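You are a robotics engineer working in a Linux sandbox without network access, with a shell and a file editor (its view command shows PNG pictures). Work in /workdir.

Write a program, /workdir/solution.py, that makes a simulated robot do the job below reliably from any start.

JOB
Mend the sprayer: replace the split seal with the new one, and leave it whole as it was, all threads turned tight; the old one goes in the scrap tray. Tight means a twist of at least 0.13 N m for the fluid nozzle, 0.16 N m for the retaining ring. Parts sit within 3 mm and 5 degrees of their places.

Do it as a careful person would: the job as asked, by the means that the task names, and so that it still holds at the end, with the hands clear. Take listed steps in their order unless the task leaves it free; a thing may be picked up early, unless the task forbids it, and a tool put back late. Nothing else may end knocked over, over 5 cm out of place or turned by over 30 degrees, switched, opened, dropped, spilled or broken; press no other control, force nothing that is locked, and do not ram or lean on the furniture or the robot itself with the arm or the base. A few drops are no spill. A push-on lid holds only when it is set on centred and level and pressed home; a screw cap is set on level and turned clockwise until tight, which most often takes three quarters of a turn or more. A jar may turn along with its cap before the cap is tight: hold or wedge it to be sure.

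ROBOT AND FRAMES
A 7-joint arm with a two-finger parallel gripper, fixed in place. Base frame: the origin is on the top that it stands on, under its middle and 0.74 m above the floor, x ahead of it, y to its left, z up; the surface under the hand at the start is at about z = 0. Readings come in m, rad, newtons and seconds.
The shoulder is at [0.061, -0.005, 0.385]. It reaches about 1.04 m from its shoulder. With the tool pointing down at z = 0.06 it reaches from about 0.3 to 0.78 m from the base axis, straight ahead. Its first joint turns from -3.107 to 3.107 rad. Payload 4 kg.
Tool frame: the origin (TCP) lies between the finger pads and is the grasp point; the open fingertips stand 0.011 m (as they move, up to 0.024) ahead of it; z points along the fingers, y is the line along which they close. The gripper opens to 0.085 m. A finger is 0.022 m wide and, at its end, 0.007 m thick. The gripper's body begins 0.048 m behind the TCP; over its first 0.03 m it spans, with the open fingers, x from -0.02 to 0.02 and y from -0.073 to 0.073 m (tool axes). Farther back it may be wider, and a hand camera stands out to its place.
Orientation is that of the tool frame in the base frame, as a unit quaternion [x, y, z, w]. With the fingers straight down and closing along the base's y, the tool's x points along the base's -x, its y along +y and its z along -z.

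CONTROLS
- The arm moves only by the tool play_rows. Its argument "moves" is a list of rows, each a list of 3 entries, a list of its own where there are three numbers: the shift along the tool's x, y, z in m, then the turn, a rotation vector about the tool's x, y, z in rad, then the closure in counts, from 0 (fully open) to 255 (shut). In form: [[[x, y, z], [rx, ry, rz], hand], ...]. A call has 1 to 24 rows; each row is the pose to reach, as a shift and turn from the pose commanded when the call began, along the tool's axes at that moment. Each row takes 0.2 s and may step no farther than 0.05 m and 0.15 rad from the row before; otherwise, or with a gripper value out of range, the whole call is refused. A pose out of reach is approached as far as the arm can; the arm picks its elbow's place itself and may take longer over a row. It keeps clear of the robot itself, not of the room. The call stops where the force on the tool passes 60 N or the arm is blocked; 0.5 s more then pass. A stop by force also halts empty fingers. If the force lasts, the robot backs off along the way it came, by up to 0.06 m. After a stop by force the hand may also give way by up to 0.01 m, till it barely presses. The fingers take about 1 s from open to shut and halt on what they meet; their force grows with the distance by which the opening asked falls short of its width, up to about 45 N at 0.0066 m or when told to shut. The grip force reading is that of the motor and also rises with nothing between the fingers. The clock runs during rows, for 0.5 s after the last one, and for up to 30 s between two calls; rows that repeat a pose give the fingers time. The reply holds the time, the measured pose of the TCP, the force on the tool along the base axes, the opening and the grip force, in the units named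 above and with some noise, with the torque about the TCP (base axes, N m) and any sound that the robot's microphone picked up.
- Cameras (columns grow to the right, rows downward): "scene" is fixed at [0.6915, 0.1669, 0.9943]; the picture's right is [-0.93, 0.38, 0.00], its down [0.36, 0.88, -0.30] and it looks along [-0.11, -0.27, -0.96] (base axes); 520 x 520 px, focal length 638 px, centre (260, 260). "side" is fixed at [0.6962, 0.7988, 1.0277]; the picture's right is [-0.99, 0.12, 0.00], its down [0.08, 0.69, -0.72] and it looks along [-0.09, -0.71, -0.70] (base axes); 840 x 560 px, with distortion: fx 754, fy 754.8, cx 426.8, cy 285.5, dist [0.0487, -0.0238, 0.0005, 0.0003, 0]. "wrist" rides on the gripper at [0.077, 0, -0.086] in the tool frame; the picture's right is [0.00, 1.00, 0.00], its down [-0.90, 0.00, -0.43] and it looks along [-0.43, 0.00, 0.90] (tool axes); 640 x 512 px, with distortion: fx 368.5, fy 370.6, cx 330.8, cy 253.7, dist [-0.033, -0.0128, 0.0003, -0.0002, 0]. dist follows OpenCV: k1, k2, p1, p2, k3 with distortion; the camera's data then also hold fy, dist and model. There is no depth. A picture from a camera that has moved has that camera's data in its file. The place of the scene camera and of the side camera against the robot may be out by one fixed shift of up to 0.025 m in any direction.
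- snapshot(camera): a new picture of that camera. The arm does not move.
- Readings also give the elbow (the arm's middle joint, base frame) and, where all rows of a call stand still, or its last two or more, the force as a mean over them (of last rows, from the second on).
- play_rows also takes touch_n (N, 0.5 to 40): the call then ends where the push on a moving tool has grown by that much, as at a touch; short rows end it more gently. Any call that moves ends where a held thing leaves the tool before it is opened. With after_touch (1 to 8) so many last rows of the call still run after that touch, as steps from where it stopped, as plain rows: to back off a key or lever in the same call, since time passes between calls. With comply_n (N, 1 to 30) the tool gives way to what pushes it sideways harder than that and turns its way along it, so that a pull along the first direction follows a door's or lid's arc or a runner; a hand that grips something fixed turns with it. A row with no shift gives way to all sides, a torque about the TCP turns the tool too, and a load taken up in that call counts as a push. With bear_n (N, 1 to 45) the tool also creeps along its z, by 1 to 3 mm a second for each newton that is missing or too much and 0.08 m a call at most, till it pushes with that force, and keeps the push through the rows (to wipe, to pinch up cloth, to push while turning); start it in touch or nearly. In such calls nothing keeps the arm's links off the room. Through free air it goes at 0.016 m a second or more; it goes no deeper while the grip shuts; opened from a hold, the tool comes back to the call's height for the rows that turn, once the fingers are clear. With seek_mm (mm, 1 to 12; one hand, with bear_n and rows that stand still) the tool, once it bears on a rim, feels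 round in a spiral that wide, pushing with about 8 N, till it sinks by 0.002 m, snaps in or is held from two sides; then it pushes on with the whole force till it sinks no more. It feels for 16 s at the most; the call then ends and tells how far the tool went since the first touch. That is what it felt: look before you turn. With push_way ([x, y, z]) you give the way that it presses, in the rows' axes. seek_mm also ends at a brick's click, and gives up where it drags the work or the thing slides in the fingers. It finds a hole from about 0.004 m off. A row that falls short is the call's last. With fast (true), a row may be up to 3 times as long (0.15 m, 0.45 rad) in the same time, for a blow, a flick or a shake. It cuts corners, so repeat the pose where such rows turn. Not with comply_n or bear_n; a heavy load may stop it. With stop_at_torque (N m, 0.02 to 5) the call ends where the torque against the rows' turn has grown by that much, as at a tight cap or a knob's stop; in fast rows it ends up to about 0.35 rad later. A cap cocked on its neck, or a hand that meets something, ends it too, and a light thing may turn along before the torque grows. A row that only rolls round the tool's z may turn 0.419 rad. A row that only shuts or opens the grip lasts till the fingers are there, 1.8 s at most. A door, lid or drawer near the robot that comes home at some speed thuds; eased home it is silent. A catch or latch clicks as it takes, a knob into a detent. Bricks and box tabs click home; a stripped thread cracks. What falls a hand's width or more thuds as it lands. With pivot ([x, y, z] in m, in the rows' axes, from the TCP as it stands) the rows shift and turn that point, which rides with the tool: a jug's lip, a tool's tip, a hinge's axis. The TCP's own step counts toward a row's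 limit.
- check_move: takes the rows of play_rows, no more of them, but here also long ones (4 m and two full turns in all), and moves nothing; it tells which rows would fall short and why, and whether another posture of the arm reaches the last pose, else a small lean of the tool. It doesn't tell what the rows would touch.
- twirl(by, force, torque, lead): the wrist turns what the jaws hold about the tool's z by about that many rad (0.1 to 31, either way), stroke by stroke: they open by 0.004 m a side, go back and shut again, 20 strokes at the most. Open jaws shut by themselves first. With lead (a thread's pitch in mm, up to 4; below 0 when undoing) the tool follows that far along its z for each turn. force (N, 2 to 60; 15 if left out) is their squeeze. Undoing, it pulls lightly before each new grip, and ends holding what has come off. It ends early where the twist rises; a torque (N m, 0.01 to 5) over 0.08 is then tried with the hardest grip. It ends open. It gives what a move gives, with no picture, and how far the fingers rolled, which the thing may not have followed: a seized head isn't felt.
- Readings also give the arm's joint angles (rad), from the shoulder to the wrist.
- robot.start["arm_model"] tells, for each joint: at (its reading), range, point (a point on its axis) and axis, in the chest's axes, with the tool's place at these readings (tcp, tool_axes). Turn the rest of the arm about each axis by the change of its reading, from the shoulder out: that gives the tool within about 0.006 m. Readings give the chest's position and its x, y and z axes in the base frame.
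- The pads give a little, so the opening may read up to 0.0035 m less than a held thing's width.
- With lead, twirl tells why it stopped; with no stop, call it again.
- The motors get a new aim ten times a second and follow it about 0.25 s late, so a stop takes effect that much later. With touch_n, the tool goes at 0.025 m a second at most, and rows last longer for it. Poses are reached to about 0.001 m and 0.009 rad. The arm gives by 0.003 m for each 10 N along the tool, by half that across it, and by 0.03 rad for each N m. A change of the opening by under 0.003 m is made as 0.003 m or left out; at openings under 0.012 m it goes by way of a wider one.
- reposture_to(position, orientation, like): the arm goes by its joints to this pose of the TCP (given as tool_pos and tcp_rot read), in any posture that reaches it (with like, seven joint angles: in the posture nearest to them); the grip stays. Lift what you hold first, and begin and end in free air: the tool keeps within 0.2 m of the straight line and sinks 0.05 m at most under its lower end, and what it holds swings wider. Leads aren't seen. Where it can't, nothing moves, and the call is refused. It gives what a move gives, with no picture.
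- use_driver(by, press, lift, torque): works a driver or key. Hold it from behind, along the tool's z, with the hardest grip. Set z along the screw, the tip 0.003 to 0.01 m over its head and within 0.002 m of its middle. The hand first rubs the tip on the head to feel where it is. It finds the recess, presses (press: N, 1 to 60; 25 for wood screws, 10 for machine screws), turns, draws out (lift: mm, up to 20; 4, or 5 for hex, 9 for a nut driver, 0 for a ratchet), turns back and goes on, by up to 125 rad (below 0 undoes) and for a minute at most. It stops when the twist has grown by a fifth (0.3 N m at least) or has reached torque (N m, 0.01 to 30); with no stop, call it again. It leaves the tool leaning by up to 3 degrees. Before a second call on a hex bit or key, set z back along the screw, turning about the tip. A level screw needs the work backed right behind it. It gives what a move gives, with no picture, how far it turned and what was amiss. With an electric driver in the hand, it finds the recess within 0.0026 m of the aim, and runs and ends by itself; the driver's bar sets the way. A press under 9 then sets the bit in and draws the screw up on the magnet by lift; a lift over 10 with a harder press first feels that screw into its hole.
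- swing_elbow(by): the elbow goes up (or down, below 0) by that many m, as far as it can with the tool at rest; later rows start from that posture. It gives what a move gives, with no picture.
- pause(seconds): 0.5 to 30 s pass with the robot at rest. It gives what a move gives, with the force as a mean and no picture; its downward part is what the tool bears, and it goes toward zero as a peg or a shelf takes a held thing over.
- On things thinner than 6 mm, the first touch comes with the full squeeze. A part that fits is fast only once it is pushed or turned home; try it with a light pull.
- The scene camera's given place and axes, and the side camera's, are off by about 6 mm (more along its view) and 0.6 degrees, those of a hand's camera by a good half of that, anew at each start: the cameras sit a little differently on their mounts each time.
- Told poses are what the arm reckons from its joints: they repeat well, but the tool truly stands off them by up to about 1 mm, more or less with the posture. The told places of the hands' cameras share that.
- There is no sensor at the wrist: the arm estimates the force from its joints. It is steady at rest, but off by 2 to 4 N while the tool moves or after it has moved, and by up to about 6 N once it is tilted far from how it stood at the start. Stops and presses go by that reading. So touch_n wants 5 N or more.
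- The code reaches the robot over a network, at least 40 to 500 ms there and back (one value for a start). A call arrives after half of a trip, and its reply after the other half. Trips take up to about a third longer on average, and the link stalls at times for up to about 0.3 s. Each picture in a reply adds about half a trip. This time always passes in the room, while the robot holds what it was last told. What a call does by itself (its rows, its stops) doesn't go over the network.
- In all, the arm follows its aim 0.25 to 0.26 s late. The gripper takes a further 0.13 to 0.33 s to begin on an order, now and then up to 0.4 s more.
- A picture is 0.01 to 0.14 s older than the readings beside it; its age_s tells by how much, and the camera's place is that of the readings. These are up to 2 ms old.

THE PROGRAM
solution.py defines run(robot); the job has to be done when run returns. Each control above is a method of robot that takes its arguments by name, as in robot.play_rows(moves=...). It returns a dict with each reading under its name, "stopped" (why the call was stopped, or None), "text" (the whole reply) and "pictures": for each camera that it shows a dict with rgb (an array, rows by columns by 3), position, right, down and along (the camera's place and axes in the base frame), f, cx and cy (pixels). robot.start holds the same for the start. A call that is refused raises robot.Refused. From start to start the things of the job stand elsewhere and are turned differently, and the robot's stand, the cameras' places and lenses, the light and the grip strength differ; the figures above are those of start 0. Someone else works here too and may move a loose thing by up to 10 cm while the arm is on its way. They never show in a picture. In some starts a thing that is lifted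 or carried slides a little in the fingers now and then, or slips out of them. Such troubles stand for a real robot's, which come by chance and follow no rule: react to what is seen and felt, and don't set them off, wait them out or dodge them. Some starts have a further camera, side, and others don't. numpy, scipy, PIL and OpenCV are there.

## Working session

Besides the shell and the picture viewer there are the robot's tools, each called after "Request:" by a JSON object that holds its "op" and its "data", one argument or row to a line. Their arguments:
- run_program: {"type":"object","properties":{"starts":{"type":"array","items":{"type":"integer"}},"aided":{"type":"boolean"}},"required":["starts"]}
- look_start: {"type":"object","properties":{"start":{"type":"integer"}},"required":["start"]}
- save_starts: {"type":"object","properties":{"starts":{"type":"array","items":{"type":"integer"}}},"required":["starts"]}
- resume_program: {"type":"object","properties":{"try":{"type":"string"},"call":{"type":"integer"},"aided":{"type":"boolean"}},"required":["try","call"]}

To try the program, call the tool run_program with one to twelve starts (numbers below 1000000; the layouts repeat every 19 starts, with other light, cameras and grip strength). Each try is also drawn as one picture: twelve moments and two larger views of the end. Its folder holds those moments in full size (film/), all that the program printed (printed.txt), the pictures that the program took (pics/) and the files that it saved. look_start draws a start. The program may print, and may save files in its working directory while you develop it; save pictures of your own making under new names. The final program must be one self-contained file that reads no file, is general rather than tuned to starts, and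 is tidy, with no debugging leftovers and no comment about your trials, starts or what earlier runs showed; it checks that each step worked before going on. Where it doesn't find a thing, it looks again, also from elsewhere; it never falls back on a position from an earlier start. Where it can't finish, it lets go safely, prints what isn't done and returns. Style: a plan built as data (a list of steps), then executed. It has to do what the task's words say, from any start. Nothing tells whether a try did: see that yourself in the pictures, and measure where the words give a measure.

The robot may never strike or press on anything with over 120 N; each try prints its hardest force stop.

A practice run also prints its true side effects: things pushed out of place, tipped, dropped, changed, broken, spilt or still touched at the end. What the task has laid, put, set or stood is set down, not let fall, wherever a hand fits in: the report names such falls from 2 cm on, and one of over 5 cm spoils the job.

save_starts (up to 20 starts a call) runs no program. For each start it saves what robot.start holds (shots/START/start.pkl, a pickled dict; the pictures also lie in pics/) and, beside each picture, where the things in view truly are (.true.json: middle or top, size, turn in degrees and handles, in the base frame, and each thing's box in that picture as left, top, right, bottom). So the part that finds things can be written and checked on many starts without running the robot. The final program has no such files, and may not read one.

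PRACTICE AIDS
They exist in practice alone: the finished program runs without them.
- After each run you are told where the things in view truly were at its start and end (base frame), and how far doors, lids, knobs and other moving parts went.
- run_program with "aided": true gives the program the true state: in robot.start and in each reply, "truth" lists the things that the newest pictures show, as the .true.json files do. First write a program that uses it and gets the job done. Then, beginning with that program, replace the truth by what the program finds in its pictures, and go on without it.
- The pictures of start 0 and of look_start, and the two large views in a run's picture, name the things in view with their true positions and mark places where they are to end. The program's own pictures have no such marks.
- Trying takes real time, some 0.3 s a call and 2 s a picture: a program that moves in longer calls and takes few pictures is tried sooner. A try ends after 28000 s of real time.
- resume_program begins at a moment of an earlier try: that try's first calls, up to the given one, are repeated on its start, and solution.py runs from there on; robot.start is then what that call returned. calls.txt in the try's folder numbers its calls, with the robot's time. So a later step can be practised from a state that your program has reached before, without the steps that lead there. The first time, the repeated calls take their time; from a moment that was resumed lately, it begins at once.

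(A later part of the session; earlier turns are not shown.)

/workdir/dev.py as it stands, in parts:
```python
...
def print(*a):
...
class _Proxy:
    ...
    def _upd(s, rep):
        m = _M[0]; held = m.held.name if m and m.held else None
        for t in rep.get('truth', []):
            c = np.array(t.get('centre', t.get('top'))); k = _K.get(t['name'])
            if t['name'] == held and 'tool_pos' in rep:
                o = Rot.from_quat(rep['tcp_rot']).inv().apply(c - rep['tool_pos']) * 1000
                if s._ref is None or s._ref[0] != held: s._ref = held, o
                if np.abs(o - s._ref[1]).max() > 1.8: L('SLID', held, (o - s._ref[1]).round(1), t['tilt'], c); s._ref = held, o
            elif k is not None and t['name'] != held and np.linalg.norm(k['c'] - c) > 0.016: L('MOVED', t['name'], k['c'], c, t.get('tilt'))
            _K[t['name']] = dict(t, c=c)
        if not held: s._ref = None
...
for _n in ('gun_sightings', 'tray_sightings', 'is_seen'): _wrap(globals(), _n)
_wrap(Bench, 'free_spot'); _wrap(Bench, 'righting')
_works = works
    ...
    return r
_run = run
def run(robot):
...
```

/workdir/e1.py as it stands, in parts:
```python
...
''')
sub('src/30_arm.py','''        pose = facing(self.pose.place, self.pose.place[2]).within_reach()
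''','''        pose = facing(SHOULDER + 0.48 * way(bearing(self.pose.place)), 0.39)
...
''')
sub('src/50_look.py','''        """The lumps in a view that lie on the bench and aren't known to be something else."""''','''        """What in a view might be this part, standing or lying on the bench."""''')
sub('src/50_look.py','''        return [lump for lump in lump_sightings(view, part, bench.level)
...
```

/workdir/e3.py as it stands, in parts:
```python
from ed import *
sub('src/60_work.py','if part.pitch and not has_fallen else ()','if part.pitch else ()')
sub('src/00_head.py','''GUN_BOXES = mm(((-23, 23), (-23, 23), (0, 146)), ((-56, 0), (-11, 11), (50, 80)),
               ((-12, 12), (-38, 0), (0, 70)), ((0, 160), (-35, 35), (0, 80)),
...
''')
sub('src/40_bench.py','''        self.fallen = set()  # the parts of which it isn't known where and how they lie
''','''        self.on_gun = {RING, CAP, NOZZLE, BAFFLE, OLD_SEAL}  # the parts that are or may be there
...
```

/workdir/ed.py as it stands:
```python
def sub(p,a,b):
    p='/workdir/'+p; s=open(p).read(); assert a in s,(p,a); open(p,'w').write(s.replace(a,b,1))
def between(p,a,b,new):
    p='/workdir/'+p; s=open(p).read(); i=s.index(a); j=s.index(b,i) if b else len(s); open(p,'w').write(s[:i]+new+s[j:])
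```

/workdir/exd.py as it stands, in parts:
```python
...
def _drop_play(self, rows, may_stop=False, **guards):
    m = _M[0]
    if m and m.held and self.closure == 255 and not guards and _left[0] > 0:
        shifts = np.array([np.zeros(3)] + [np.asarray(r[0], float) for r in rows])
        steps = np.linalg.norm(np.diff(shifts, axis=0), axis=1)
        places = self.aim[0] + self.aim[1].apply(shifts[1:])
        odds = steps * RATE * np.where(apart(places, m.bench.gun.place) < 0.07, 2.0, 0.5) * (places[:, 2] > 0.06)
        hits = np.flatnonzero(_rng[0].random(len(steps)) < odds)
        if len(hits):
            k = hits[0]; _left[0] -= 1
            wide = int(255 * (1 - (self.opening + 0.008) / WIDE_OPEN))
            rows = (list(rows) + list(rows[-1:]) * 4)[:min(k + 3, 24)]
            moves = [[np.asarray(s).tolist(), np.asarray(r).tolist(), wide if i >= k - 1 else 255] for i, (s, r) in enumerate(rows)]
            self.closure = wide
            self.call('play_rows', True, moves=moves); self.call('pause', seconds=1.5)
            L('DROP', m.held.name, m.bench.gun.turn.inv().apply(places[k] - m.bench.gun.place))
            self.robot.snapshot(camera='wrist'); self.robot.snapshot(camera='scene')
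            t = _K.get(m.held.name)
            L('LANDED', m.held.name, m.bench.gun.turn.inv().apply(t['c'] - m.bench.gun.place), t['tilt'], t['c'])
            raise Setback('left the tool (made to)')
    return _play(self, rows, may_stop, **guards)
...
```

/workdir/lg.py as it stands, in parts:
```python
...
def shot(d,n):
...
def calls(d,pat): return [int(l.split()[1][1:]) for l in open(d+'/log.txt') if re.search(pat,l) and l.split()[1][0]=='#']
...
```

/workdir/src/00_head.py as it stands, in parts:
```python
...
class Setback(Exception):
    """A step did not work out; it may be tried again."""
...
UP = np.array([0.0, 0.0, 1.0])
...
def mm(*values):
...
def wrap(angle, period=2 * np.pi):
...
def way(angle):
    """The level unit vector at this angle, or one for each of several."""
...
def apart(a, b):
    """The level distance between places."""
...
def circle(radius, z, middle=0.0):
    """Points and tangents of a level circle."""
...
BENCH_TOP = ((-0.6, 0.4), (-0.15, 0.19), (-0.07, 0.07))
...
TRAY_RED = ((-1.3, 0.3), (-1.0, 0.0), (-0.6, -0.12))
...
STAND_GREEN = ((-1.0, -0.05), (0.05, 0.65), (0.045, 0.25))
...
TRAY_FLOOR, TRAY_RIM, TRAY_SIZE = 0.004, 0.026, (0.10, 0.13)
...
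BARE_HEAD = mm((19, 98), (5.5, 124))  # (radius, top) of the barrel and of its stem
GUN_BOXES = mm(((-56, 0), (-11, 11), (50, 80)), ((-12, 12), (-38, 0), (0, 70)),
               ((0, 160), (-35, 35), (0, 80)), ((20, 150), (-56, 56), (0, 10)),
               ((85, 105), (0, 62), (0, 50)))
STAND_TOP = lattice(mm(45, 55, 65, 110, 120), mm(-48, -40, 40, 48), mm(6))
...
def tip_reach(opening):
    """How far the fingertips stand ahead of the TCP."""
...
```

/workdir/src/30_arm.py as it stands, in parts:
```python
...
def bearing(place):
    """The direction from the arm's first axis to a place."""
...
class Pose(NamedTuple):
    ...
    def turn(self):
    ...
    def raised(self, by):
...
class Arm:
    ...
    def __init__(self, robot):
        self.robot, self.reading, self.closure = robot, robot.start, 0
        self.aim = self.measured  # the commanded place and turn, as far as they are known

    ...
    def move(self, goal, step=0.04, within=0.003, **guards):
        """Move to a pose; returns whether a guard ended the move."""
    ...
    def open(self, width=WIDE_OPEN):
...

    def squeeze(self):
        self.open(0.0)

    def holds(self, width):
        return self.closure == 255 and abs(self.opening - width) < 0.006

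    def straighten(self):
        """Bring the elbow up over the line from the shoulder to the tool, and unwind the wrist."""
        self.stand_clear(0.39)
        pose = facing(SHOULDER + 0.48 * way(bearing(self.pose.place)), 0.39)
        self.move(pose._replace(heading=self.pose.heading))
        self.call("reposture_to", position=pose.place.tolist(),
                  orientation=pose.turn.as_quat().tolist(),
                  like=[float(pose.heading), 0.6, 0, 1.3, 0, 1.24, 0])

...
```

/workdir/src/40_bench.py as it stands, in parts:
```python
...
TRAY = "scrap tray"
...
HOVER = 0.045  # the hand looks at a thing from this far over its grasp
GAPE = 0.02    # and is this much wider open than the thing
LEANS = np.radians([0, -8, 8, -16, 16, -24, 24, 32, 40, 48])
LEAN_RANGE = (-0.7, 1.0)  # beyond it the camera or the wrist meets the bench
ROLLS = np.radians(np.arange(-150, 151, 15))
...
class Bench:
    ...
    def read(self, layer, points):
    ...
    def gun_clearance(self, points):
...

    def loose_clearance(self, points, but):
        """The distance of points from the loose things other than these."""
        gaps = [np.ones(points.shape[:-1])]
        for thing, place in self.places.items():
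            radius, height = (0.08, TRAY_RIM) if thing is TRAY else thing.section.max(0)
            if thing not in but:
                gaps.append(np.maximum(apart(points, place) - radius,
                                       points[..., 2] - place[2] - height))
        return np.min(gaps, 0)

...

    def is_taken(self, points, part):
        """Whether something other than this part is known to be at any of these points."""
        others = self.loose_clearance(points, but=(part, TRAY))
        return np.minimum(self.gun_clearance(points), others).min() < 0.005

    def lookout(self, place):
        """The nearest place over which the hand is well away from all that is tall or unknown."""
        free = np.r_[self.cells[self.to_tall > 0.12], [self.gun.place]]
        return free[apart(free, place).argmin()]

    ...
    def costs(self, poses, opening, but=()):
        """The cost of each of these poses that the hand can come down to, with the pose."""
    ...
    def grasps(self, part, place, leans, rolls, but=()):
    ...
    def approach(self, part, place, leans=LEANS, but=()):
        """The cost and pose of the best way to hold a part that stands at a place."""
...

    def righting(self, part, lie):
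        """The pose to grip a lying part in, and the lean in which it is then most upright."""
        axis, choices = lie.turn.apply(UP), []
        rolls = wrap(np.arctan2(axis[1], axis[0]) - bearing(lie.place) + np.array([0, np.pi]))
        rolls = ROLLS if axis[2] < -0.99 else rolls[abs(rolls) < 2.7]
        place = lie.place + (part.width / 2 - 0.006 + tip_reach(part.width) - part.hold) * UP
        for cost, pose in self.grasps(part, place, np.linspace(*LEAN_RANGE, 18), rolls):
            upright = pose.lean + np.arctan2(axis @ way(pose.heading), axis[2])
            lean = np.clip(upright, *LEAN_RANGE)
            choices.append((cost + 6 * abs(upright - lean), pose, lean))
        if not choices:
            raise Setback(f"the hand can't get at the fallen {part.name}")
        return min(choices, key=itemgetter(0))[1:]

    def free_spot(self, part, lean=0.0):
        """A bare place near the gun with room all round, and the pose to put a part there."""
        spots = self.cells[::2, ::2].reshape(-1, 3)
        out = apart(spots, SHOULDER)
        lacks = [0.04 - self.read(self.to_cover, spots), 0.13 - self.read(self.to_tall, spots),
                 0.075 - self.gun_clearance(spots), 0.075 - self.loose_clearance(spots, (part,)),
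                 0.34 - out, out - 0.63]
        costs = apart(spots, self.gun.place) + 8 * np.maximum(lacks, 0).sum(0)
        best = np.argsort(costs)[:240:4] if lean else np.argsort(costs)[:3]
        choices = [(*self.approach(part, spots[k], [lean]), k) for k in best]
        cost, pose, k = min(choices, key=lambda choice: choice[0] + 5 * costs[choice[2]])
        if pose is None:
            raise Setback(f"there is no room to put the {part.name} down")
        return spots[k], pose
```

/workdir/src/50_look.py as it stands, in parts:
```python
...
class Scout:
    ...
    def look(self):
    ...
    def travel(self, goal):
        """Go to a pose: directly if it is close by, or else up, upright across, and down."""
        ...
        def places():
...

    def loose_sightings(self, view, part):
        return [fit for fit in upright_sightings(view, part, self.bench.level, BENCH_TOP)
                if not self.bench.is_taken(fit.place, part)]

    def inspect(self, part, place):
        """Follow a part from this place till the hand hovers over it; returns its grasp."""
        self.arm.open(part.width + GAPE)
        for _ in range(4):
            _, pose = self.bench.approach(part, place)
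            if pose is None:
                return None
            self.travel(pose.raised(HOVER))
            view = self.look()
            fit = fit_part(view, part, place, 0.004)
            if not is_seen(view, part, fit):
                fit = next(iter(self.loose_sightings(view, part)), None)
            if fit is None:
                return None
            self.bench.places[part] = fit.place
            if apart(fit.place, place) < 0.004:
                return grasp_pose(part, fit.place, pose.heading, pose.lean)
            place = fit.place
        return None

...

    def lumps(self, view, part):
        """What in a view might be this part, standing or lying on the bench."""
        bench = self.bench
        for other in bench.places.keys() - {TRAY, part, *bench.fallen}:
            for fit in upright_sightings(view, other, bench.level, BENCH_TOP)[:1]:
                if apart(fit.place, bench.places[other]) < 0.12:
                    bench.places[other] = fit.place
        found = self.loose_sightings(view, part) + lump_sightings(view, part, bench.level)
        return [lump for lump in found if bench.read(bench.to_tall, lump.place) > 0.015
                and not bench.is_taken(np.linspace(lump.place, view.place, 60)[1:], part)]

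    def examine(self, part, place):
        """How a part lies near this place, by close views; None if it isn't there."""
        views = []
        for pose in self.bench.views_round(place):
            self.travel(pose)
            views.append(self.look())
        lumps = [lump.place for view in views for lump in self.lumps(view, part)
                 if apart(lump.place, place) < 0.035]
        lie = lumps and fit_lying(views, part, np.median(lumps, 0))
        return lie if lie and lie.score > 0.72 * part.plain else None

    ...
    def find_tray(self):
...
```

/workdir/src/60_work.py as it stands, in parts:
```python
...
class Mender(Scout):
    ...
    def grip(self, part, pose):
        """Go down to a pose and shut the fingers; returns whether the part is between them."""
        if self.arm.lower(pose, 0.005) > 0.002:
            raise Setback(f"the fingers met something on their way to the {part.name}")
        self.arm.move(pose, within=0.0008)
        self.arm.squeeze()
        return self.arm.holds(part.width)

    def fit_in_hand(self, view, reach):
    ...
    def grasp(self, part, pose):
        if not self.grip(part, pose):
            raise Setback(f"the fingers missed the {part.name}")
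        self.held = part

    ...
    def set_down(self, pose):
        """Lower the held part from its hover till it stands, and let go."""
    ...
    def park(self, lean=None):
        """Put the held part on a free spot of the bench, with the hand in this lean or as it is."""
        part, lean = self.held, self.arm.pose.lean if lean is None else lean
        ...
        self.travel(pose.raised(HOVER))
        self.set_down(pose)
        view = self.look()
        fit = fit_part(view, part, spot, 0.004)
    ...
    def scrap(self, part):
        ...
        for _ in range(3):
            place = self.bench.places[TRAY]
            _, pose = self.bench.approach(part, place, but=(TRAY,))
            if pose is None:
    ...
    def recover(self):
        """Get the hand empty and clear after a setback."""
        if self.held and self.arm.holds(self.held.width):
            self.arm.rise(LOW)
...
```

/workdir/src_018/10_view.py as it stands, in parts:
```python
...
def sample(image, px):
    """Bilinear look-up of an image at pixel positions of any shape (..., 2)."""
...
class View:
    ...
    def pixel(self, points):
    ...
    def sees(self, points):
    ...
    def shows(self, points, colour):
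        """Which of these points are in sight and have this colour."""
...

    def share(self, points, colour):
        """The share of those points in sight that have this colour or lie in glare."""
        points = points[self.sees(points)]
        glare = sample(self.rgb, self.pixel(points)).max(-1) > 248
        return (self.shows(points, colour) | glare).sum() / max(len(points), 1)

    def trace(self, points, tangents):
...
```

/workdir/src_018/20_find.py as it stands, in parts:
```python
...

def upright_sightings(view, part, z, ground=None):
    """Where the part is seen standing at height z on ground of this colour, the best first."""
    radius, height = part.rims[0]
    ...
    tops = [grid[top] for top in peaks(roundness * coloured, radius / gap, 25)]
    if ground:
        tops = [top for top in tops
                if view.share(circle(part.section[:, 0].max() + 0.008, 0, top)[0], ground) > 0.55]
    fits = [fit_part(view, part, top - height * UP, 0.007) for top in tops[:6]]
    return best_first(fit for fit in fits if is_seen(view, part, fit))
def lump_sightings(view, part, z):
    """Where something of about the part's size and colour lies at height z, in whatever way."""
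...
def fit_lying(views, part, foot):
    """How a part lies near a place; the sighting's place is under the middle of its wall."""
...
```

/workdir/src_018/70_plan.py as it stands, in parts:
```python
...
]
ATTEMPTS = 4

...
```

```bash
cd /workdir && cat > e4.py <<'E'
from ed import *
sub('src/00_head.py','((20, 150), (-56, 56), (0, 10)),\n               ((85, 105), (0, 62), (0, 50)))','((85, 105), (0, 62), (0, 50)), STAND_PLATE)')
sub('src/00_head.py','GUN_BOXES = mm(','STAND_PLATE = ((20, 150), (-55, 55), (0, 6))\nGUN_BOXES = mm(')
sub('src/10_view.py','''    def share(self, points, colour):
        """The share of those points in sight that have this colour or lie in glare."""
        points = points[self.sees(points)]
        glare = sample(self.rgb, self.pixel(points)).max(-1) > 248
        return (self.shows(points, colour) | glare).sum() / max(len(points), 1)
''','''    def share(self, points, *colours):
        """The share of those points in sight that have one of these colours or lie in glare."""
        points = points[self.sees(points)]
        glare = sample(self.rgb, self.pixel(points)).max(-1) > 248
        shown = np.any([glare, *(self.shows(points, colour) for colour in colours)], 0)
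        return shown.sum() / max(len(points), 1)
''')
sub('src/20_find.py','''def upright_sightings(view, part, z, ground=None):
    """Where the part is seen standing at height z on ground of this colour, the best first."""''','''def upright_sightings(view, part, z, *grounds):
    """Where the part is seen standing at height z on ground of these colours, the best first."""''')
sub('src/20_find.py','''    if ground:
        tops = [top for top in tops
                if view.share(circle(part.section[:, 0].max() + 0.008, 0, top)[0], ground) > 0.55]
''','''    if grounds:
        tops = [top for top in tops
                if view.share(circle(part.section[:, 0].max() + 0.008, 0, top)[0], *grounds) > 0.55]
''')
sub('src/30_arm.py','''        self.robot, self.reading, self.closure = robot, robot.start, 0
''','''        self.robot, self.reading, self.closure, self.span = robot, robot.start, 0, 0.0
''')
between('src/30_arm.py','    def squeeze(self):','    def straighten','''    def squeeze(self):
        self.open(0.0)
        self.span = self.opening

    def holds_on(self):
        """Whether the fingers are still on what they last shut on."""
        return self.closure == 255 and self.opening > self.span - 0.005

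''')
between('src/40_bench.py','    def is_taken(','    def lookout','''    def is_hidden(self, part, place, view):
        """Whether the gun or another part is known to be at this place or in front of it."""
        sight = np.linspace(place + 0.006 * UP, view.place, 60)
        others = self.loose_clearance(sight, but=(part, TRAY))
        return np.minimum(self.gun_clearance(sight), others).min() < 0.005

    def ground(self, place):
        """The point under a place on the stand's plate, on the tray's floor or on the bench."""
        x, y, _ = self.gun.turn.inv().apply(place - self.gun.place)
        (x0, x1), (y0, y1), (_, top) = mm(*STAND_PLATE)
        in_tray = TRAY in self.places and apart(place, self.places[TRAY]) < 0.055
        height = top if x0 < x < x1 and y0 < y < y1 else TRAY_FLOOR * in_tray
        return np.r_[place[:2], self.level + height]

''')
between('src/40_bench.py','    def righting(','    def free_spot','''    def righting(self, part, lie):
        """The pose to grip a lying part in, and the lean in which it is then most upright."""
        axis, choices = lie.turn.apply(UP), []
        along = wrap(np.arctan2(axis[1], axis[0]) - bearing(lie.place) + np.array([0, np.pi]))
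        rolls = np.r_[along[abs(along) < 2.7], ROLLS]
        place = lie.place + (part.width / 2 - 0.006 + tip_reach(part.width) - part.hold) * UP
        for cost, pose in self.grasps(part, place, np.linspace(*LEAN_RANGE, 18), rolls):
            upright = pose.lean + np.arctan2(axis @ way(pose.heading), axis[2])
            lean, askew = np.clip(upright, *LEAN_RANGE), abs(axis @ way(pose.heading + np.pi / 2))
            choices.append((cost + 6 * abs(upright - lean) + 40 * askew, pose, lean))
        if not choices:
            raise Setback(f"the hand can't get at the fallen {part.name}")
        return min(choices, key=itemgetter(0))[1:]

    def way_into_tray(self, part, start):
        """A pose beside the tray from which to skim over its rim, and the one to let go in."""
        _, pose = self.approach(part, self.places[TRAY], but=(TRAY,))
        if pose is None:
            raise Setback("the scrap tray is out of reach")
        sides = (pose.raised(SKIM)._replace(place=pose.place + SKIM * UP + out * way(angle))
                 for out in (0.0, 0.11) for angle in np.arange(0, 2 * np.pi, 0.4))
        choices = self.costs(sides, part.width, but=(part, TRAY))
        return min(choices, key=lambda each: each[0] + 10 * apart(each[1].place, start))[1], pose

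''')
sub('src/40_bench.py',"sides = (pose.raised(SKIM)._replace(","sides = (pose._replace(")
sub('src/40_bench.py','''GAPE = 0.02    # and is this much wider open than the thing
''','''GAPE = 0.02    # and is this much wider open than the thing
SKIM = 0.04    # a thing is carried this far over the tray's floor
''')
sub('src/40_bench.py',"self.loose_clearance(spots, (part,)),","self.loose_clearance(spots),")
sub('src/40_bench.py',"def loose_clearance(self, points, but):","def loose_clearance(self, points, but=()):")
between('src/50_look.py','    def loose_sightings(','    def inspect','''    def loose_sightings(self, view, part):
        """Where a part is seen standing off the gun."""
        fits = upright_sightings(view, part, self.bench.level, BENCH_TOP, STAND_GREEN, TRAY_RED)
        fits = [fit._replace(place=self.bench.ground(fit.place)) for fit in fits]
        return [fit for fit in fits if not self.bench.is_hidden(part, fit.place, view)]

''')
between('src/50_look.py','    def lumps(','    def examine','''    def lumps(self, view, part):
        """What in a view might be this part, standing or lying, and isn't another one."""
        bench = self.bench
        others = [fit.place for other in bench.places.keys() - {TRAY, part, *bench.fallen}
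                  for fit in self.loose_sightings(view, other)[:1]
                  if apart(fit.place, bench.places[other]) < 0.12]
        found = self.loose_sightings(view, part) + lump_sightings(view, part, bench.level)
        return [lump for lump in found if bench.read(bench.to_tall, lump.place) > 0.015
                and not bench.is_hidden(part, lump.place, view)
                and all(apart(lump.place, other) > 0.02 for other in others)]

''')
sub('src/50_look.py','fit_lying(views, part, np.median(lumps, 0))','fit_lying(views, part, self.bench.ground(np.median(lumps, 0)))')
sub('src/60_work.py','        return self.arm.holds(part.width)\n','        return abs(self.arm.opening - part.width) < 0.006\n')
sub('src/60_work.py','''        if not self.grip(part, pose):
            raise Setback(f"the fingers missed''','''        if not (self.grip(part, pose) or part in self.bench.fallen and self.arm.opening > 0.006):
            raise Setback(f"the fingers missed''')
sub('src/60_work.py','self.arm.holds(self.held.width)','self.arm.holds_on()')
between('src/60_work.py','''            place = self.bench.places[TRAY]
            _, pose''','        self.set_down(pose)\n        if not self.lies_in_tray','''            side, pose = self.bench.way_into_tray(part, self.arm.pose.place)
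            self.travel(side)
            self.arm.move(pose.raised(SKIM), 0.025)
            if self.look().share(circle(0.04, 0.003, self.bench.places[TRAY])[0], TRAY_RED) > 0.72:
                break
            self.find_tray()
        else:
            raise Setback("the scrap tray is not where it seemed")
        self.bench.places[part] = self.bench.places[TRAY]
''')
sub('src/70_plan.py','ATTEMPTS = 4','ATTEMPTS = 6')
E
python e4.py && grep -n "is_taken\|holds(" src/*.py dev.py; cat > g6.py <<'E'
from lg import *
# tray check at hover height in old pictures, and regression of loose_sightings
for d in sorted(glob.glob('runs/020_start*')):
    for n in calls(d,'is_seen  split seal S')[:1]:
        v=shot(d,n); t=v.T.get('gun scrap')
        if t: print(d,n,v.hand_place[2],'%.2f'%v.share(circle(0.04,0.003,np.array(t['top']))[0],TRAY_RED), v.sees(circle(0.04,0.003,np.array(t['top']))[0]).mean())
E
python g6.py; sed -i 's/^_run = run$/_share = View.share\ndef _sh(self, pts, *c):\n    r = _share(self, pts, *c)\n    if c == (TRAY_RED,) and len(pts) == 200: L("TRAYSHARE", "%.2f" % r, "%.2f" % self.sees(pts).mean())\n    return r\nView.share = _sh\n_run = run/' dev.py; sed -i "s/^_wrap(Bench, 'free_spot');/_wrap(Bench, 'way_into_tray'); _wrap(Bench, 'free_spot');/" dev.py
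sed -i 's/np.where(apart(places, m.bench.gun.place) < 0.07, 2.0, 0.5)/np.where(apart(places, m.bench.gun.place) < 0.004, 0.3, np.where(m.bench.gun_clearance(places * [1, 1, 0]) < 0.03, 3.0, 0.4))/' exd.py
sed -i "s/^            t = _K.get(m.held.name)$/            t = _K.get(m.held.name); L('FRESH', t.get('when') and _N[0] - t['when'])/" exd.py; sed -i "s/_K\[t\['name'\]\] = dict(t, c=c)/_K[t['name']] = dict(t, c=c, when=_N[0])/" dev.py; ./build.sh dev.py exd.py
```

```text
runs/020_start100 183 0.07369119749408246 1.00 0.935
runs/020_start102 206 0.07414798491300575 1.00 0.965
runs/020_start103 169 0.07469002813125133 1.00 0.98
runs/020_start104 188 0.07450278936517465 1.00 1.0
runs/020_start106 184 0.19513938457359675 1.00 1.0
runs/020_start107 172 0.07714545839262206 1.00 0.735
runs/020_start108 242 0.19560117546844025 1.00 1.0
runs/020_start109 208 0.33980370177550795 1.00 0.55
runs/020_start111 173 0.07434118780783033 1.00 0.98
1578 solution.py
```

```bash
cd /workdir && cat > e5.py <<'E'
from ed import *
between('src/40_bench.py','        _, pose = self.approach(part, self.places[TRAY]','        return min(choices, key=lambda each','''        cost, pose = self.approach(part, self.places[TRAY], but=(TRAY,))
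        if pose is None:
            raise Setback("the scrap tray is out of reach")
        sides = (pose._replace(place=pose.place + SKIM * UP + 0.11 * way(angle))
                 for angle in np.arange(0, 2 * np.pi, 0.4))
        choices = [(cost, pose.raised(SKIM)), *self.costs(sides, part.width, but=(part, TRAY))]
''')
E
python e5.py; ./build.sh dev.py exd.py
```

```text
1578 solution.py
```

Request:
{"op": "run_program", "data": {
  "starts": [112,113,114,115,116,117,118,119,120,121,123,110],
  "aided": true
}}

```text
start 112: the program ran to its end; ended at 946 s after 520 calls; force stops 0; side effects: none; picture: runs/021_start112/film.png
truly, at the start (base frame, m): new seal middle [0.607, -0.283, 0.004], turned -48.0 degrees; air cap middle [0.5, -0.225, 0.13], turned -180.0 degrees; fluid nozzle middle [0.5, -0.225, 0.126], turned -180.0 degrees; retaining ring middle [0.5, -0.225, 0.107], turned 180.0 degrees; gun scrap top [0.212, -0.398, 0.004], turned -163.0 degrees; gun leaflet middle [0.558, -0.606, 0.133], turned 172.0 degrees
truly, at the end (base frame, m): new seal middle [0.538, -0.247, 0.004], turned -162.0 degrees; air baffle middle [0.462, -0.081, 0.005], turned -165.0 degrees; air cap middle [0.561, -0.101, 0.016], turned -164.0 degrees; fluid nozzle middle [0.64, -0.181, 0.011], turned 112.0 degrees; retaining ring middle [0.499, -0.36, 0.017], turned 91.0 degrees; split seal middle [0.213, -0.402, 0.008], turned 137.0 degrees; gun scrap top [0.212, -0.398, 0.004], turned -163.0 degrees; gun leaflet middle [0.558, -0.606, 0.133], turned 172.0 degrees
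323 Setback (put on the new seal): left the tool (made to)
391 Setback (put on the new seal): left the tool (made to)
456 Setback (put on the new seal): left the tool (made to)
569 Setback (put on the new seal): left the tool (made to)
761 Setback (put on the new seal): the new seal is not found standing within reach
943 Setback (put on the new seal): the new seal is not found standing within reach
946 Not done: put on the new seal; put on the air baffle; screw the fluid nozzle on tight; put on the air cap; line up the cap and screw the retaining ring on tight

start 113: the program ran to its end; ended at 708 s after 372 calls; force stops 0; side effects: gun seal worn on the floor; gun seal worn was dropped, not set down; picture: runs/021_start113/film.png
truly, at the start (base frame, m): new seal middle [0.706, 0.008, 0.004], turned 3.0 degrees; air cap middle [0.548, 0.053, 0.13], turned 135.0 degrees; fluid nozzle middle [0.548, 0.053, 0.126], turned 135.0 degrees; retaining ring middle [0.548, 0.053, 0.107], turned 135.0 degrees; gun scrap top [0.185, 0.292, 0.004], turned 140.0 degrees; gun leaflet middle [0.388, -0.206, 0.133], turned 153.0 degrees
truly, at the end (base frame, m): new seal middle [0.706, 0.008, 0.004], turned 3.0 degrees; air baffle middle [0.661, 0.2, 0.005], turned 148.0 degrees; air cap middle [0.62, -0.06, 0.016], turned 108.0 degrees; fluid nozzle middle [0.577, 0.219, 0.011], turned 65.0 degrees; retaining ring middle [0.679, 0.099, 0.017], turned 60.0 degrees; split seal middle [0.788, 0.615, -0.736], turned -104.0 degrees; gun scrap top [0.185, 0.316, 0.004], turned 134.0 degrees; scrap tray middle [0.185, 0.316, 0.013], turned 134.0 degrees
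248 Setback (take off the fluid nozzle): left the tool (made to)
328 Setback (put the split seal in the scrap tray): left the tool (made to)
421 Setback (put the split seal in the scrap tray): the fingers met something on their way to the split seal
477 Setback (put the split seal in the scrap tray): the fingers met something on their way to the split seal
537 Setback (put the split seal in the scrap tray): the fingers met something on their way to the split seal
604 Setback (put the split seal in the scrap tray): the fingers missed the split seal
699 Setback (put the split seal in the scrap tray): the fingers met something on their way to the split seal
708 Not done: put the split seal in the scrap tray; put on the new seal; put on the air baffle; screw the fluid nozzle on tight; put on the air cap; line up the cap

start 114: the program ran to its end; ended at 579 s after 314 calls; force stops 0; side effects: none; picture: runs/021_start114/film.png
truly, at the start (base frame, m): new seal middle [0.656, -0.217, 0.004], turned -150.0 degrees; air cap middle [0.619, -0.088, 0.13], turned 135.0 degrees; retaining ring middle [0.619, -0.088, 0.107], turned 135.0 degrees; gun scrap top [0.391, 0.065, 0.004], turned 144.0 degrees; scrap tray middle [0.391, 0.065, 0.013], turned 144.0 degrees
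truly, at the end (base frame, m): new seal middle [0.656, -0.217, 0.004], turned -150.0 degrees; air baffle middle [0.619, -0.089, 0.111], turned 135.0 degrees; air cap middle [0.681, 0.04, 0.016], turned 148.0 degrees; fluid nozzle middle [0.761, 0.124, 0.01], turned -111.0 degrees; retaining ring middle [0.803, 0.151, 0.017], turned 117.0 degrees; split seal middle [0.619, -0.088, 0.102], turned 135.0 degrees; gun scrap top [0.391, 0.065, 0.004], turned 144.0 degrees
141 Setback (take off the retaining ring): left the tool (made to)
283 Setback (take off the fluid nozzle): left the tool (made to)
339 Setback (take off the fluid nozzle): left the tool (made to)
395 Setback (take off the fluid nozzle): the fingers met something on their way to the fluid nozzle
452 Setback (take off the fluid nozzle): the fingers met something on their way to the fluid nozzle
512 Setback (take off the fluid nozzle): the fingers met something on their way to the fluid nozzle
569 Setback (take off the fluid nozzle): the fingers met something on their way to the fluid nozzle
579 Not done: take off the fluid nozzle; take off the air baffle; put the split seal in the scrap tray; put on the new seal; put on the air baffle; screw the fluid

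start 115: the program ran to its end; ended at 1000 s after 502 calls; force stops 0; side effects: none; picture: runs/021_start115/film.png
truly, at the start (base frame, m): new seal middle [0.296, 0.276, 0.004], turned -133.0 degrees; air cap middle [0.442, -0.124, 0.13], turned -45.0 degrees; retaining ring middle [0.442, -0.124, 0.107], turned -45.0 degrees; gun scrap top [0.715, -0.27, 0.004], turned -70.0 degrees; quart of gun cleaner middle [0.361, 0.587, 0.062], turned -45.0 degrees
truly, at the end (base frame, m): new seal middle [0.442, -0.123, 0.102], turned 160.0 degrees; air cap middle [0.442, -0.124, 0.13], turned -44.0 degrees; fluid nozzle middle [0.442, -0.124, 0.126], turned -154.0 degrees; retaining ring middle [0.442, -0.124, 0.107], turned -45.0 degrees; split seal middle [0.72, -0.271, 0.008], turned -49.0 degrees; gun scrap top [0.716, -0.27, 0.004], turned -70.0 degrees; gun leaflet middle [0.743, 0.057, 0.133], turned -58.0 degrees
656 Setback (line up the cap and screw the retaining ring on tight): left the tool (made to)
728 Setback (line up the cap and screw the retaining ring on tight): left the tool (made to)
1000 The sprayer is mended.

start 116: the program ran to its end; ended at 1305 s after 662 calls; force stops 0; side effects: none; picture: runs/021_start116/film.png
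truly, at the start (base frame, m): new seal middle [0.674, 0.383, 0.004], turned -94.0 degrees; air cap middle [0.583, 0.265, 0.13], turned -135.0 degrees; retaining ring middle [0.583, 0.265, 0.107], turned -135.0 degrees; gun scrap top [0.392, -0.058, 0.004], turned -149.0 degrees; scrap tray middle [0.392, -0.058, 0.013], turned -149.0 degrees
truly, at the end (base frame, m): new seal middle [0.584, 0.265, 0.102], turned -101.0 degrees; air cap middle [0.584, 0.265, 0.13], turned -135.0 degrees; fluid nozzle middle [0.583, 0.265, 0.126], turned 131.0 degrees; retaining ring middle [0.583, 0.265, 0.107], turned 147.0 degrees; split seal middle [0.391, -0.06, 0.008], turned 132.0 degrees; gun scrap top [0.392, -0.058, 0.004], turned -149.0 degrees; gun leaflet middle [0.813, 0.117, 0.133], turned -139.0 degrees
397 Setback (put the split seal in the scrap tray): left the tool (made to)
696 Setback (put on the air baffle): left the tool (made to)
998 Setback (put on the air cap): left the tool (made to)
1305 The sprayer is mended.

start 117: the program ran to its end; ended at 4371 s after 2005 calls; force stops 0; side effects: none; picture: runs/021_start117/film.png
truly, at the start (base frame, m): new seal middle [0.656, -0.167, 0.004], turned -12.0 degrees; air cap middle [0.654, -0.053, 0.13], turned 135.0 degrees; retaining ring middle [0.654, -0.053, 0.107], turned 135.0 degrees; gun scrap top [0.417, 0.216, 0.004], turned 175.0 degrees; gun leaflet middle [0.453, -0.349, 0.133], turned 130.0 degrees
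truly, at the end (base frame, m): new seal middle [0.67, 0.185, 0.016], turned -73.0 degrees; air baffle middle [0.654, -0.053, 0.111], turned 135.0 degrees; air cap middle [0.68, 0.1, 0.016], turned 149.0 degrees; fluid nozzle middle [0.599, -0.052, 0.019], turned 129.0 degrees; retaining ring middle [0.56, -0.141, 0.017], turned 42.0 degrees; split seal middle [0.654, -0.053, 0.102], turned 135.0 degrees; gun scrap top [0.417, 0.216, 0.004], turned 175.0 degrees; gun leaflet middle [0.453, -0.349, 0.133], turned 130.0 degrees
260 Setback (take off the fluid nozzle): left the tool (made to)
1629 Setback (take off the fluid nozzle): the fluid nozzle is nowhere to be seen
2325 Setback (take off the fluid nozzle): the fluid nozzle is nowhere to be seen
3037 Setback (take off the fluid nozzle): the fluid nozzle is nowhere to be seen
3664 Setback (take off the fluid nozzle): the fluid nozzle is nowhere to be seen
4362 Setback (take off the fluid nozzle): the fluid nozzle is nowhere to be seen
4371 Not done: take off the fluid nozzle; take off the air baffle; put the split seal in the scrap tray; put on the new seal; put on the air baffle; screw the fluid

start 118: the program ran to its end; ended at 2782 s after 1466 calls; force stops 1, the hardest at 70 N; side effects: none; picture: runs/021_start118/film.png
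truly, at the start (base frame, m): new seal middle [0.717, 0.05, 0.004], turned -92.0 degrees; air cap middle [0.583, 0.018, 0.13], turned 135.0 degrees; retaining ring middle [0.583, 0.018, 0.107], turned 135.0 degrees; gun scrap top [0.258, 0.212, 0.004], turned 146.0 degrees; gun leaflet middle [0.489, -0.274, 0.133], turned 132.0 degrees
truly, at the end (base frame, m): air baffle middle [0.583, 0.018, 0.111], turned 137.0 degrees; air cap middle [0.661, 0.14, 0.016], turned 146.0 degrees; fluid nozzle middle [0.527, 0.114, 0.055], turned 113.0 degrees; retaining ring middle [0.68, -0.081, 0.017], turned 49.0 degrees; split seal middle [0.257, 0.21, 0.008], turned -92.0 degrees; gun scrap top [0.258, 0.212, 0.004], turned 146.0 degrees; gun leaflet middle [0.389, -0.363, 0.133], turned 165.0 degrees
238 Setback (take off the fluid nozzle): left the tool (made to)
363 Setback (take off the air baffle): stopped in row 7: the held thing left the tool; the commanded pose is now the measured one
419 Setback (put the split seal in the scrap tray): left the tool (made to)
594 Setback (screw the fluid nozzle on tight): left the tool (made to)
1147 Setback (screw the fluid nozzle on tight): the fluid nozzle is nowhere to be seen
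1440 Setback (screw the fluid nozzle on tight): stopped in row 5: the arm was blocked (hand on something outside); the commanded pose is now the measured o
2260 Setback (screw the fluid nozzle on tight): the fluid nozzle is nowhere to be seen
2634 Setback (screw the fluid nozzle on tight): stopped in row 5: the arm was blocked; the commanded pose is now the measured one
2776 Setback (screw the fluid nozzle on tight): stopped in row 2: the force on the tool passed its limit at 70 N (the readings are from after the stop); th
2782 Not done: screw the fluid nozzle on tight; put on the air cap; line up the cap and screw the retaining ring on tight; take the hand away

start 119: the program ran to its end; ended at 1212 s after 607 calls; force stops 0; side effects: none; picture: runs/021_start119/film.png
truly, at the start (base frame, m): new seal middle [0.756, -0.201, 0.004], turned -62.0 degrees; air cap middle [0.5, -0.225, 0.13], turned -180.0 degrees; fluid nozzle middle [0.5, -0.225, 0.126], turned -180.0 degrees; retaining ring middle [0.5, -0.225, 0.107], turned 180.0 degrees; gun scrap top [0.158, -0.419, 0.004], turned 175.0 degrees
truly, at the end (base frame, m): new seal middle [0.5, -0.225, 0.102], turned -66.0 degrees; air cap middle [0.5, -0.225, 0.13], turned 180.0 degrees; fluid nozzle middle [0.5, -0.225, 0.126], turned 75.0 degrees; retaining ring middle [0.5, -0.225, 0.107], turned 103.0 degrees; gun scrap top [0.158, -0.419, 0.004], turned 175.0 degrees
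321 Setback (put the split seal in the scrap tray): left the tool (made to)
587 Setback (put on the new seal): left the tool (made to)
772 Setback (screw the fluid nozzle on tight): left the tool (made to)
834 Setback (screw the fluid nozzle on tight): left the tool (made to)
1212 The sprayer is mended.

start 120: the program ran to its end; ended at 1038 s after 621 calls; force stops 0; side effects: none; picture: runs/021_start120/film.png
truly, at the start (base frame, m): new seal middle [0.196, -0.275, 0.004], turned -64.0 degrees; air cap middle [0.477, 0.018, 0.13], turned 45.0 degrees; retaining ring middle [0.477, 0.018, 0.107], turned 45.0 degrees; gun scrap top [0.658, 0.355, 0.004], turned 77.0 degrees; gun leaflet middle [0.274, 0.299, 0.133], turned 50.0 degrees
truly, at the end (base frame, m): new seal middle [0.477, 0.018, 0.102], turned -57.0 degrees; air cap middle [0.477, 0.018, 0.13], turned 46.0 degrees; fluid nozzle middle [0.477, 0.018, 0.126], turned -44.0 degrees; retaining ring middle [0.477, 0.018, 0.107], turned -33.0 degrees; split seal middle [0.661, 0.357, 0.008], turned 137.0 degrees; gun scrap top [0.66, 0.356, 0.004], turned 77.0 degrees; gun leaflet middle [0.269, 0.304, 0.133], turned 48.0 degrees
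290 Setback (put the split seal in the scrap tray): left the tool (made to)
439 Setback (put on the air baffle): stopped in row 8: the held thing left the tool; the commanded pose is now the measured one
509 Setback (put on the air baffle): left the tool (made to)
575 Setback (put on the air baffle): left the tool (made to)
640 Setback (put on the air baffle): the fingers met something on their way to the air baffle
666 Setback (put on the air baffle): left the tool (made to)
1038 The sprayer is mended.

start 121: the program ran to its end; ended at 20 s after 26 calls; force stops 0; side effects: none; picture: runs/021_start121/film.png
truly, at the start (base frame, m): new seal middle [0.136, 0.83, 0.004], turned 10.0 degrees; air cap middle [0.225, 0.5, 0.13], turned -90.0 degrees; retaining ring middle [0.225, 0.5, 0.107], turned -90.0 degrees; gun scrap top [0.325, 0.144, 0.004], turned -115.0 degrees
truly, at the end (base frame, m): new seal middle [0.136, 0.83, 0.004], turned 10.0 degrees; air cap middle [0.225, 0.5, 0.13], turned -90.0 degrees; retaining ring middle [0.225, 0.5, 0.107], turned -90.0 degrees; gun scrap top [0.325, 0.144, 0.004], turned -115.0 degrees
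4 Setback (find the gun): the robot refused: it found no way there; nothing moved
7 Setback (find the gun): the robot refused: it found no way there; nothing moved
10 Setback (find the gun): the robot refused: it found no way there; nothing moved
13 Setback (find the gun): the robot refused: it found no way there; nothing moved
15 Setback (find the gun): the robot refused: it found no way there; nothing moved
18 Setback (find the gun): the robot refused: it found no way there; nothing moved
20 Not done: find the gun; find the new seal; find the scrap tray; take off the retaining ring; take off the air cap; take off the fluid nozzle; take off the air b

start 123: the program ran to its end; ended at 991 s after 442 calls; force stops 0; side effects: gun seal worn was dropped, not set down; picture: runs/021_start123/film.png
truly, at the start (base frame, m): new seal middle [0.641, 0.384, 0.004], turned 89.0 degrees; air cap middle [0.583, 0.265, 0.13], turned -135.0 degrees; retaining ring middle [0.583, 0.265, 0.107], turned -135.0 degrees; gun scrap top [0.484, -0.057, 0.004], turned -152.0 degrees; scrap tray middle [0.484, -0.057, 0.013], turned -152.0 degrees; gun leaflet middle [0.806, -0.03, 0.133], turned -130.0 degrees
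truly, at the end (base frame, m): new seal middle [0.641, 0.384, 0.004], turned 89.0 degrees; air baffle middle [0.402, 0.28, 0.005], turned -123.0 degrees; air cap middle [0.661, 0.14, 0.016], turned -149.0 degrees; fluid nozzle middle [0.393, 0.431, 0.011], turned -154.0 degrees; retaining ring middle [0.481, 0.36, 0.017], turned 162.0 degrees; split seal middle [0.58, 0.212, 0.012], turned -156.0 degrees; gun scrap top [0.492, -0.039, 0.004], turned -153.0 degrees; scrap tray middle [0.492, -0.039, 0.013], turned -153.0 degrees; gun leaflet middle [0.806, -0.03, 0.133], turned -130.0 degrees
290 Setback (take off the fluid nozzle): left the tool (made to)
367 Setback (take off the fluid nozzle): left the tool (made to)
469 Setback (put the split seal in the scrap tray): left the tool (made to)
536 Setback (put the split seal in the scrap tray): the fingers met something on their way to the split seal
605 Setback (put the split seal in the scrap tray): the fingers met something on their way to the split seal
681 Setback (put the split seal in the scrap tray): the fingers met something on their way to the split seal
857 Setback (put the split seal in the scrap tray): the fingers missed the split seal
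983 Setback (put the split seal in the scrap tray): the fingers met something on their way to the split seal
991 Not done: put the split seal in the scrap tray; put on the new seal; put on the air baffle; screw the fluid nozzle on tight; put on the air cap; line up the cap

start 110: the program ran to its end; ended at 1195 s after 606 calls; force stops 0; side effects: none; picture: runs/021_start110/film.png
truly, at the start (base frame, m): new seal middle [0.782, -0.408, 0.004], turned -110.0 degrees; air cap middle [0.619, -0.159, 0.13], turned 135.0 degrees; retaining ring middle [0.619, -0.159, 0.107], turned 135.0 degrees; gun scrap top [0.408, 0.003, 0.004], turned 142.0 degrees; scrap tray middle [0.408, 0.003, 0.013], turned 142.0 degrees
truly, at the end (base frame, m): new seal middle [0.619, -0.159, 0.102], turned -62.0 degrees; air cap middle [0.619, -0.159, 0.13], turned 135.0 degrees; fluid nozzle middle [0.619, -0.159, 0.126], turned -97.0 degrees; retaining ring middle [0.619, -0.159, 0.107], turned 62.0 degrees; split seal middle [0.413, 0.003, 0.008], turned -164.0 degrees; gun scrap top [0.408, 0.003, 0.004], turned 142.0 degrees; gun leaflet middle [0.312, -0.318, 0.133], turned 148.0 degrees; scrap tray middle [0.408, 0.003, 0.013], turned 142.0 degrees
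313 Setback (take off the air baffle): left the tool (made to)
374 Setback (put the split seal in the scrap tray): left the tool (made to)
511 Setback (put on the new seal): left the tool (made to)
701 Setback (put on the air baffle): left the tool (made to)
1023 Setback (line up the cap and screw the retaining ring on tight): the retaining ring has slid in the fingers
1195 The sprayer is mended.
```

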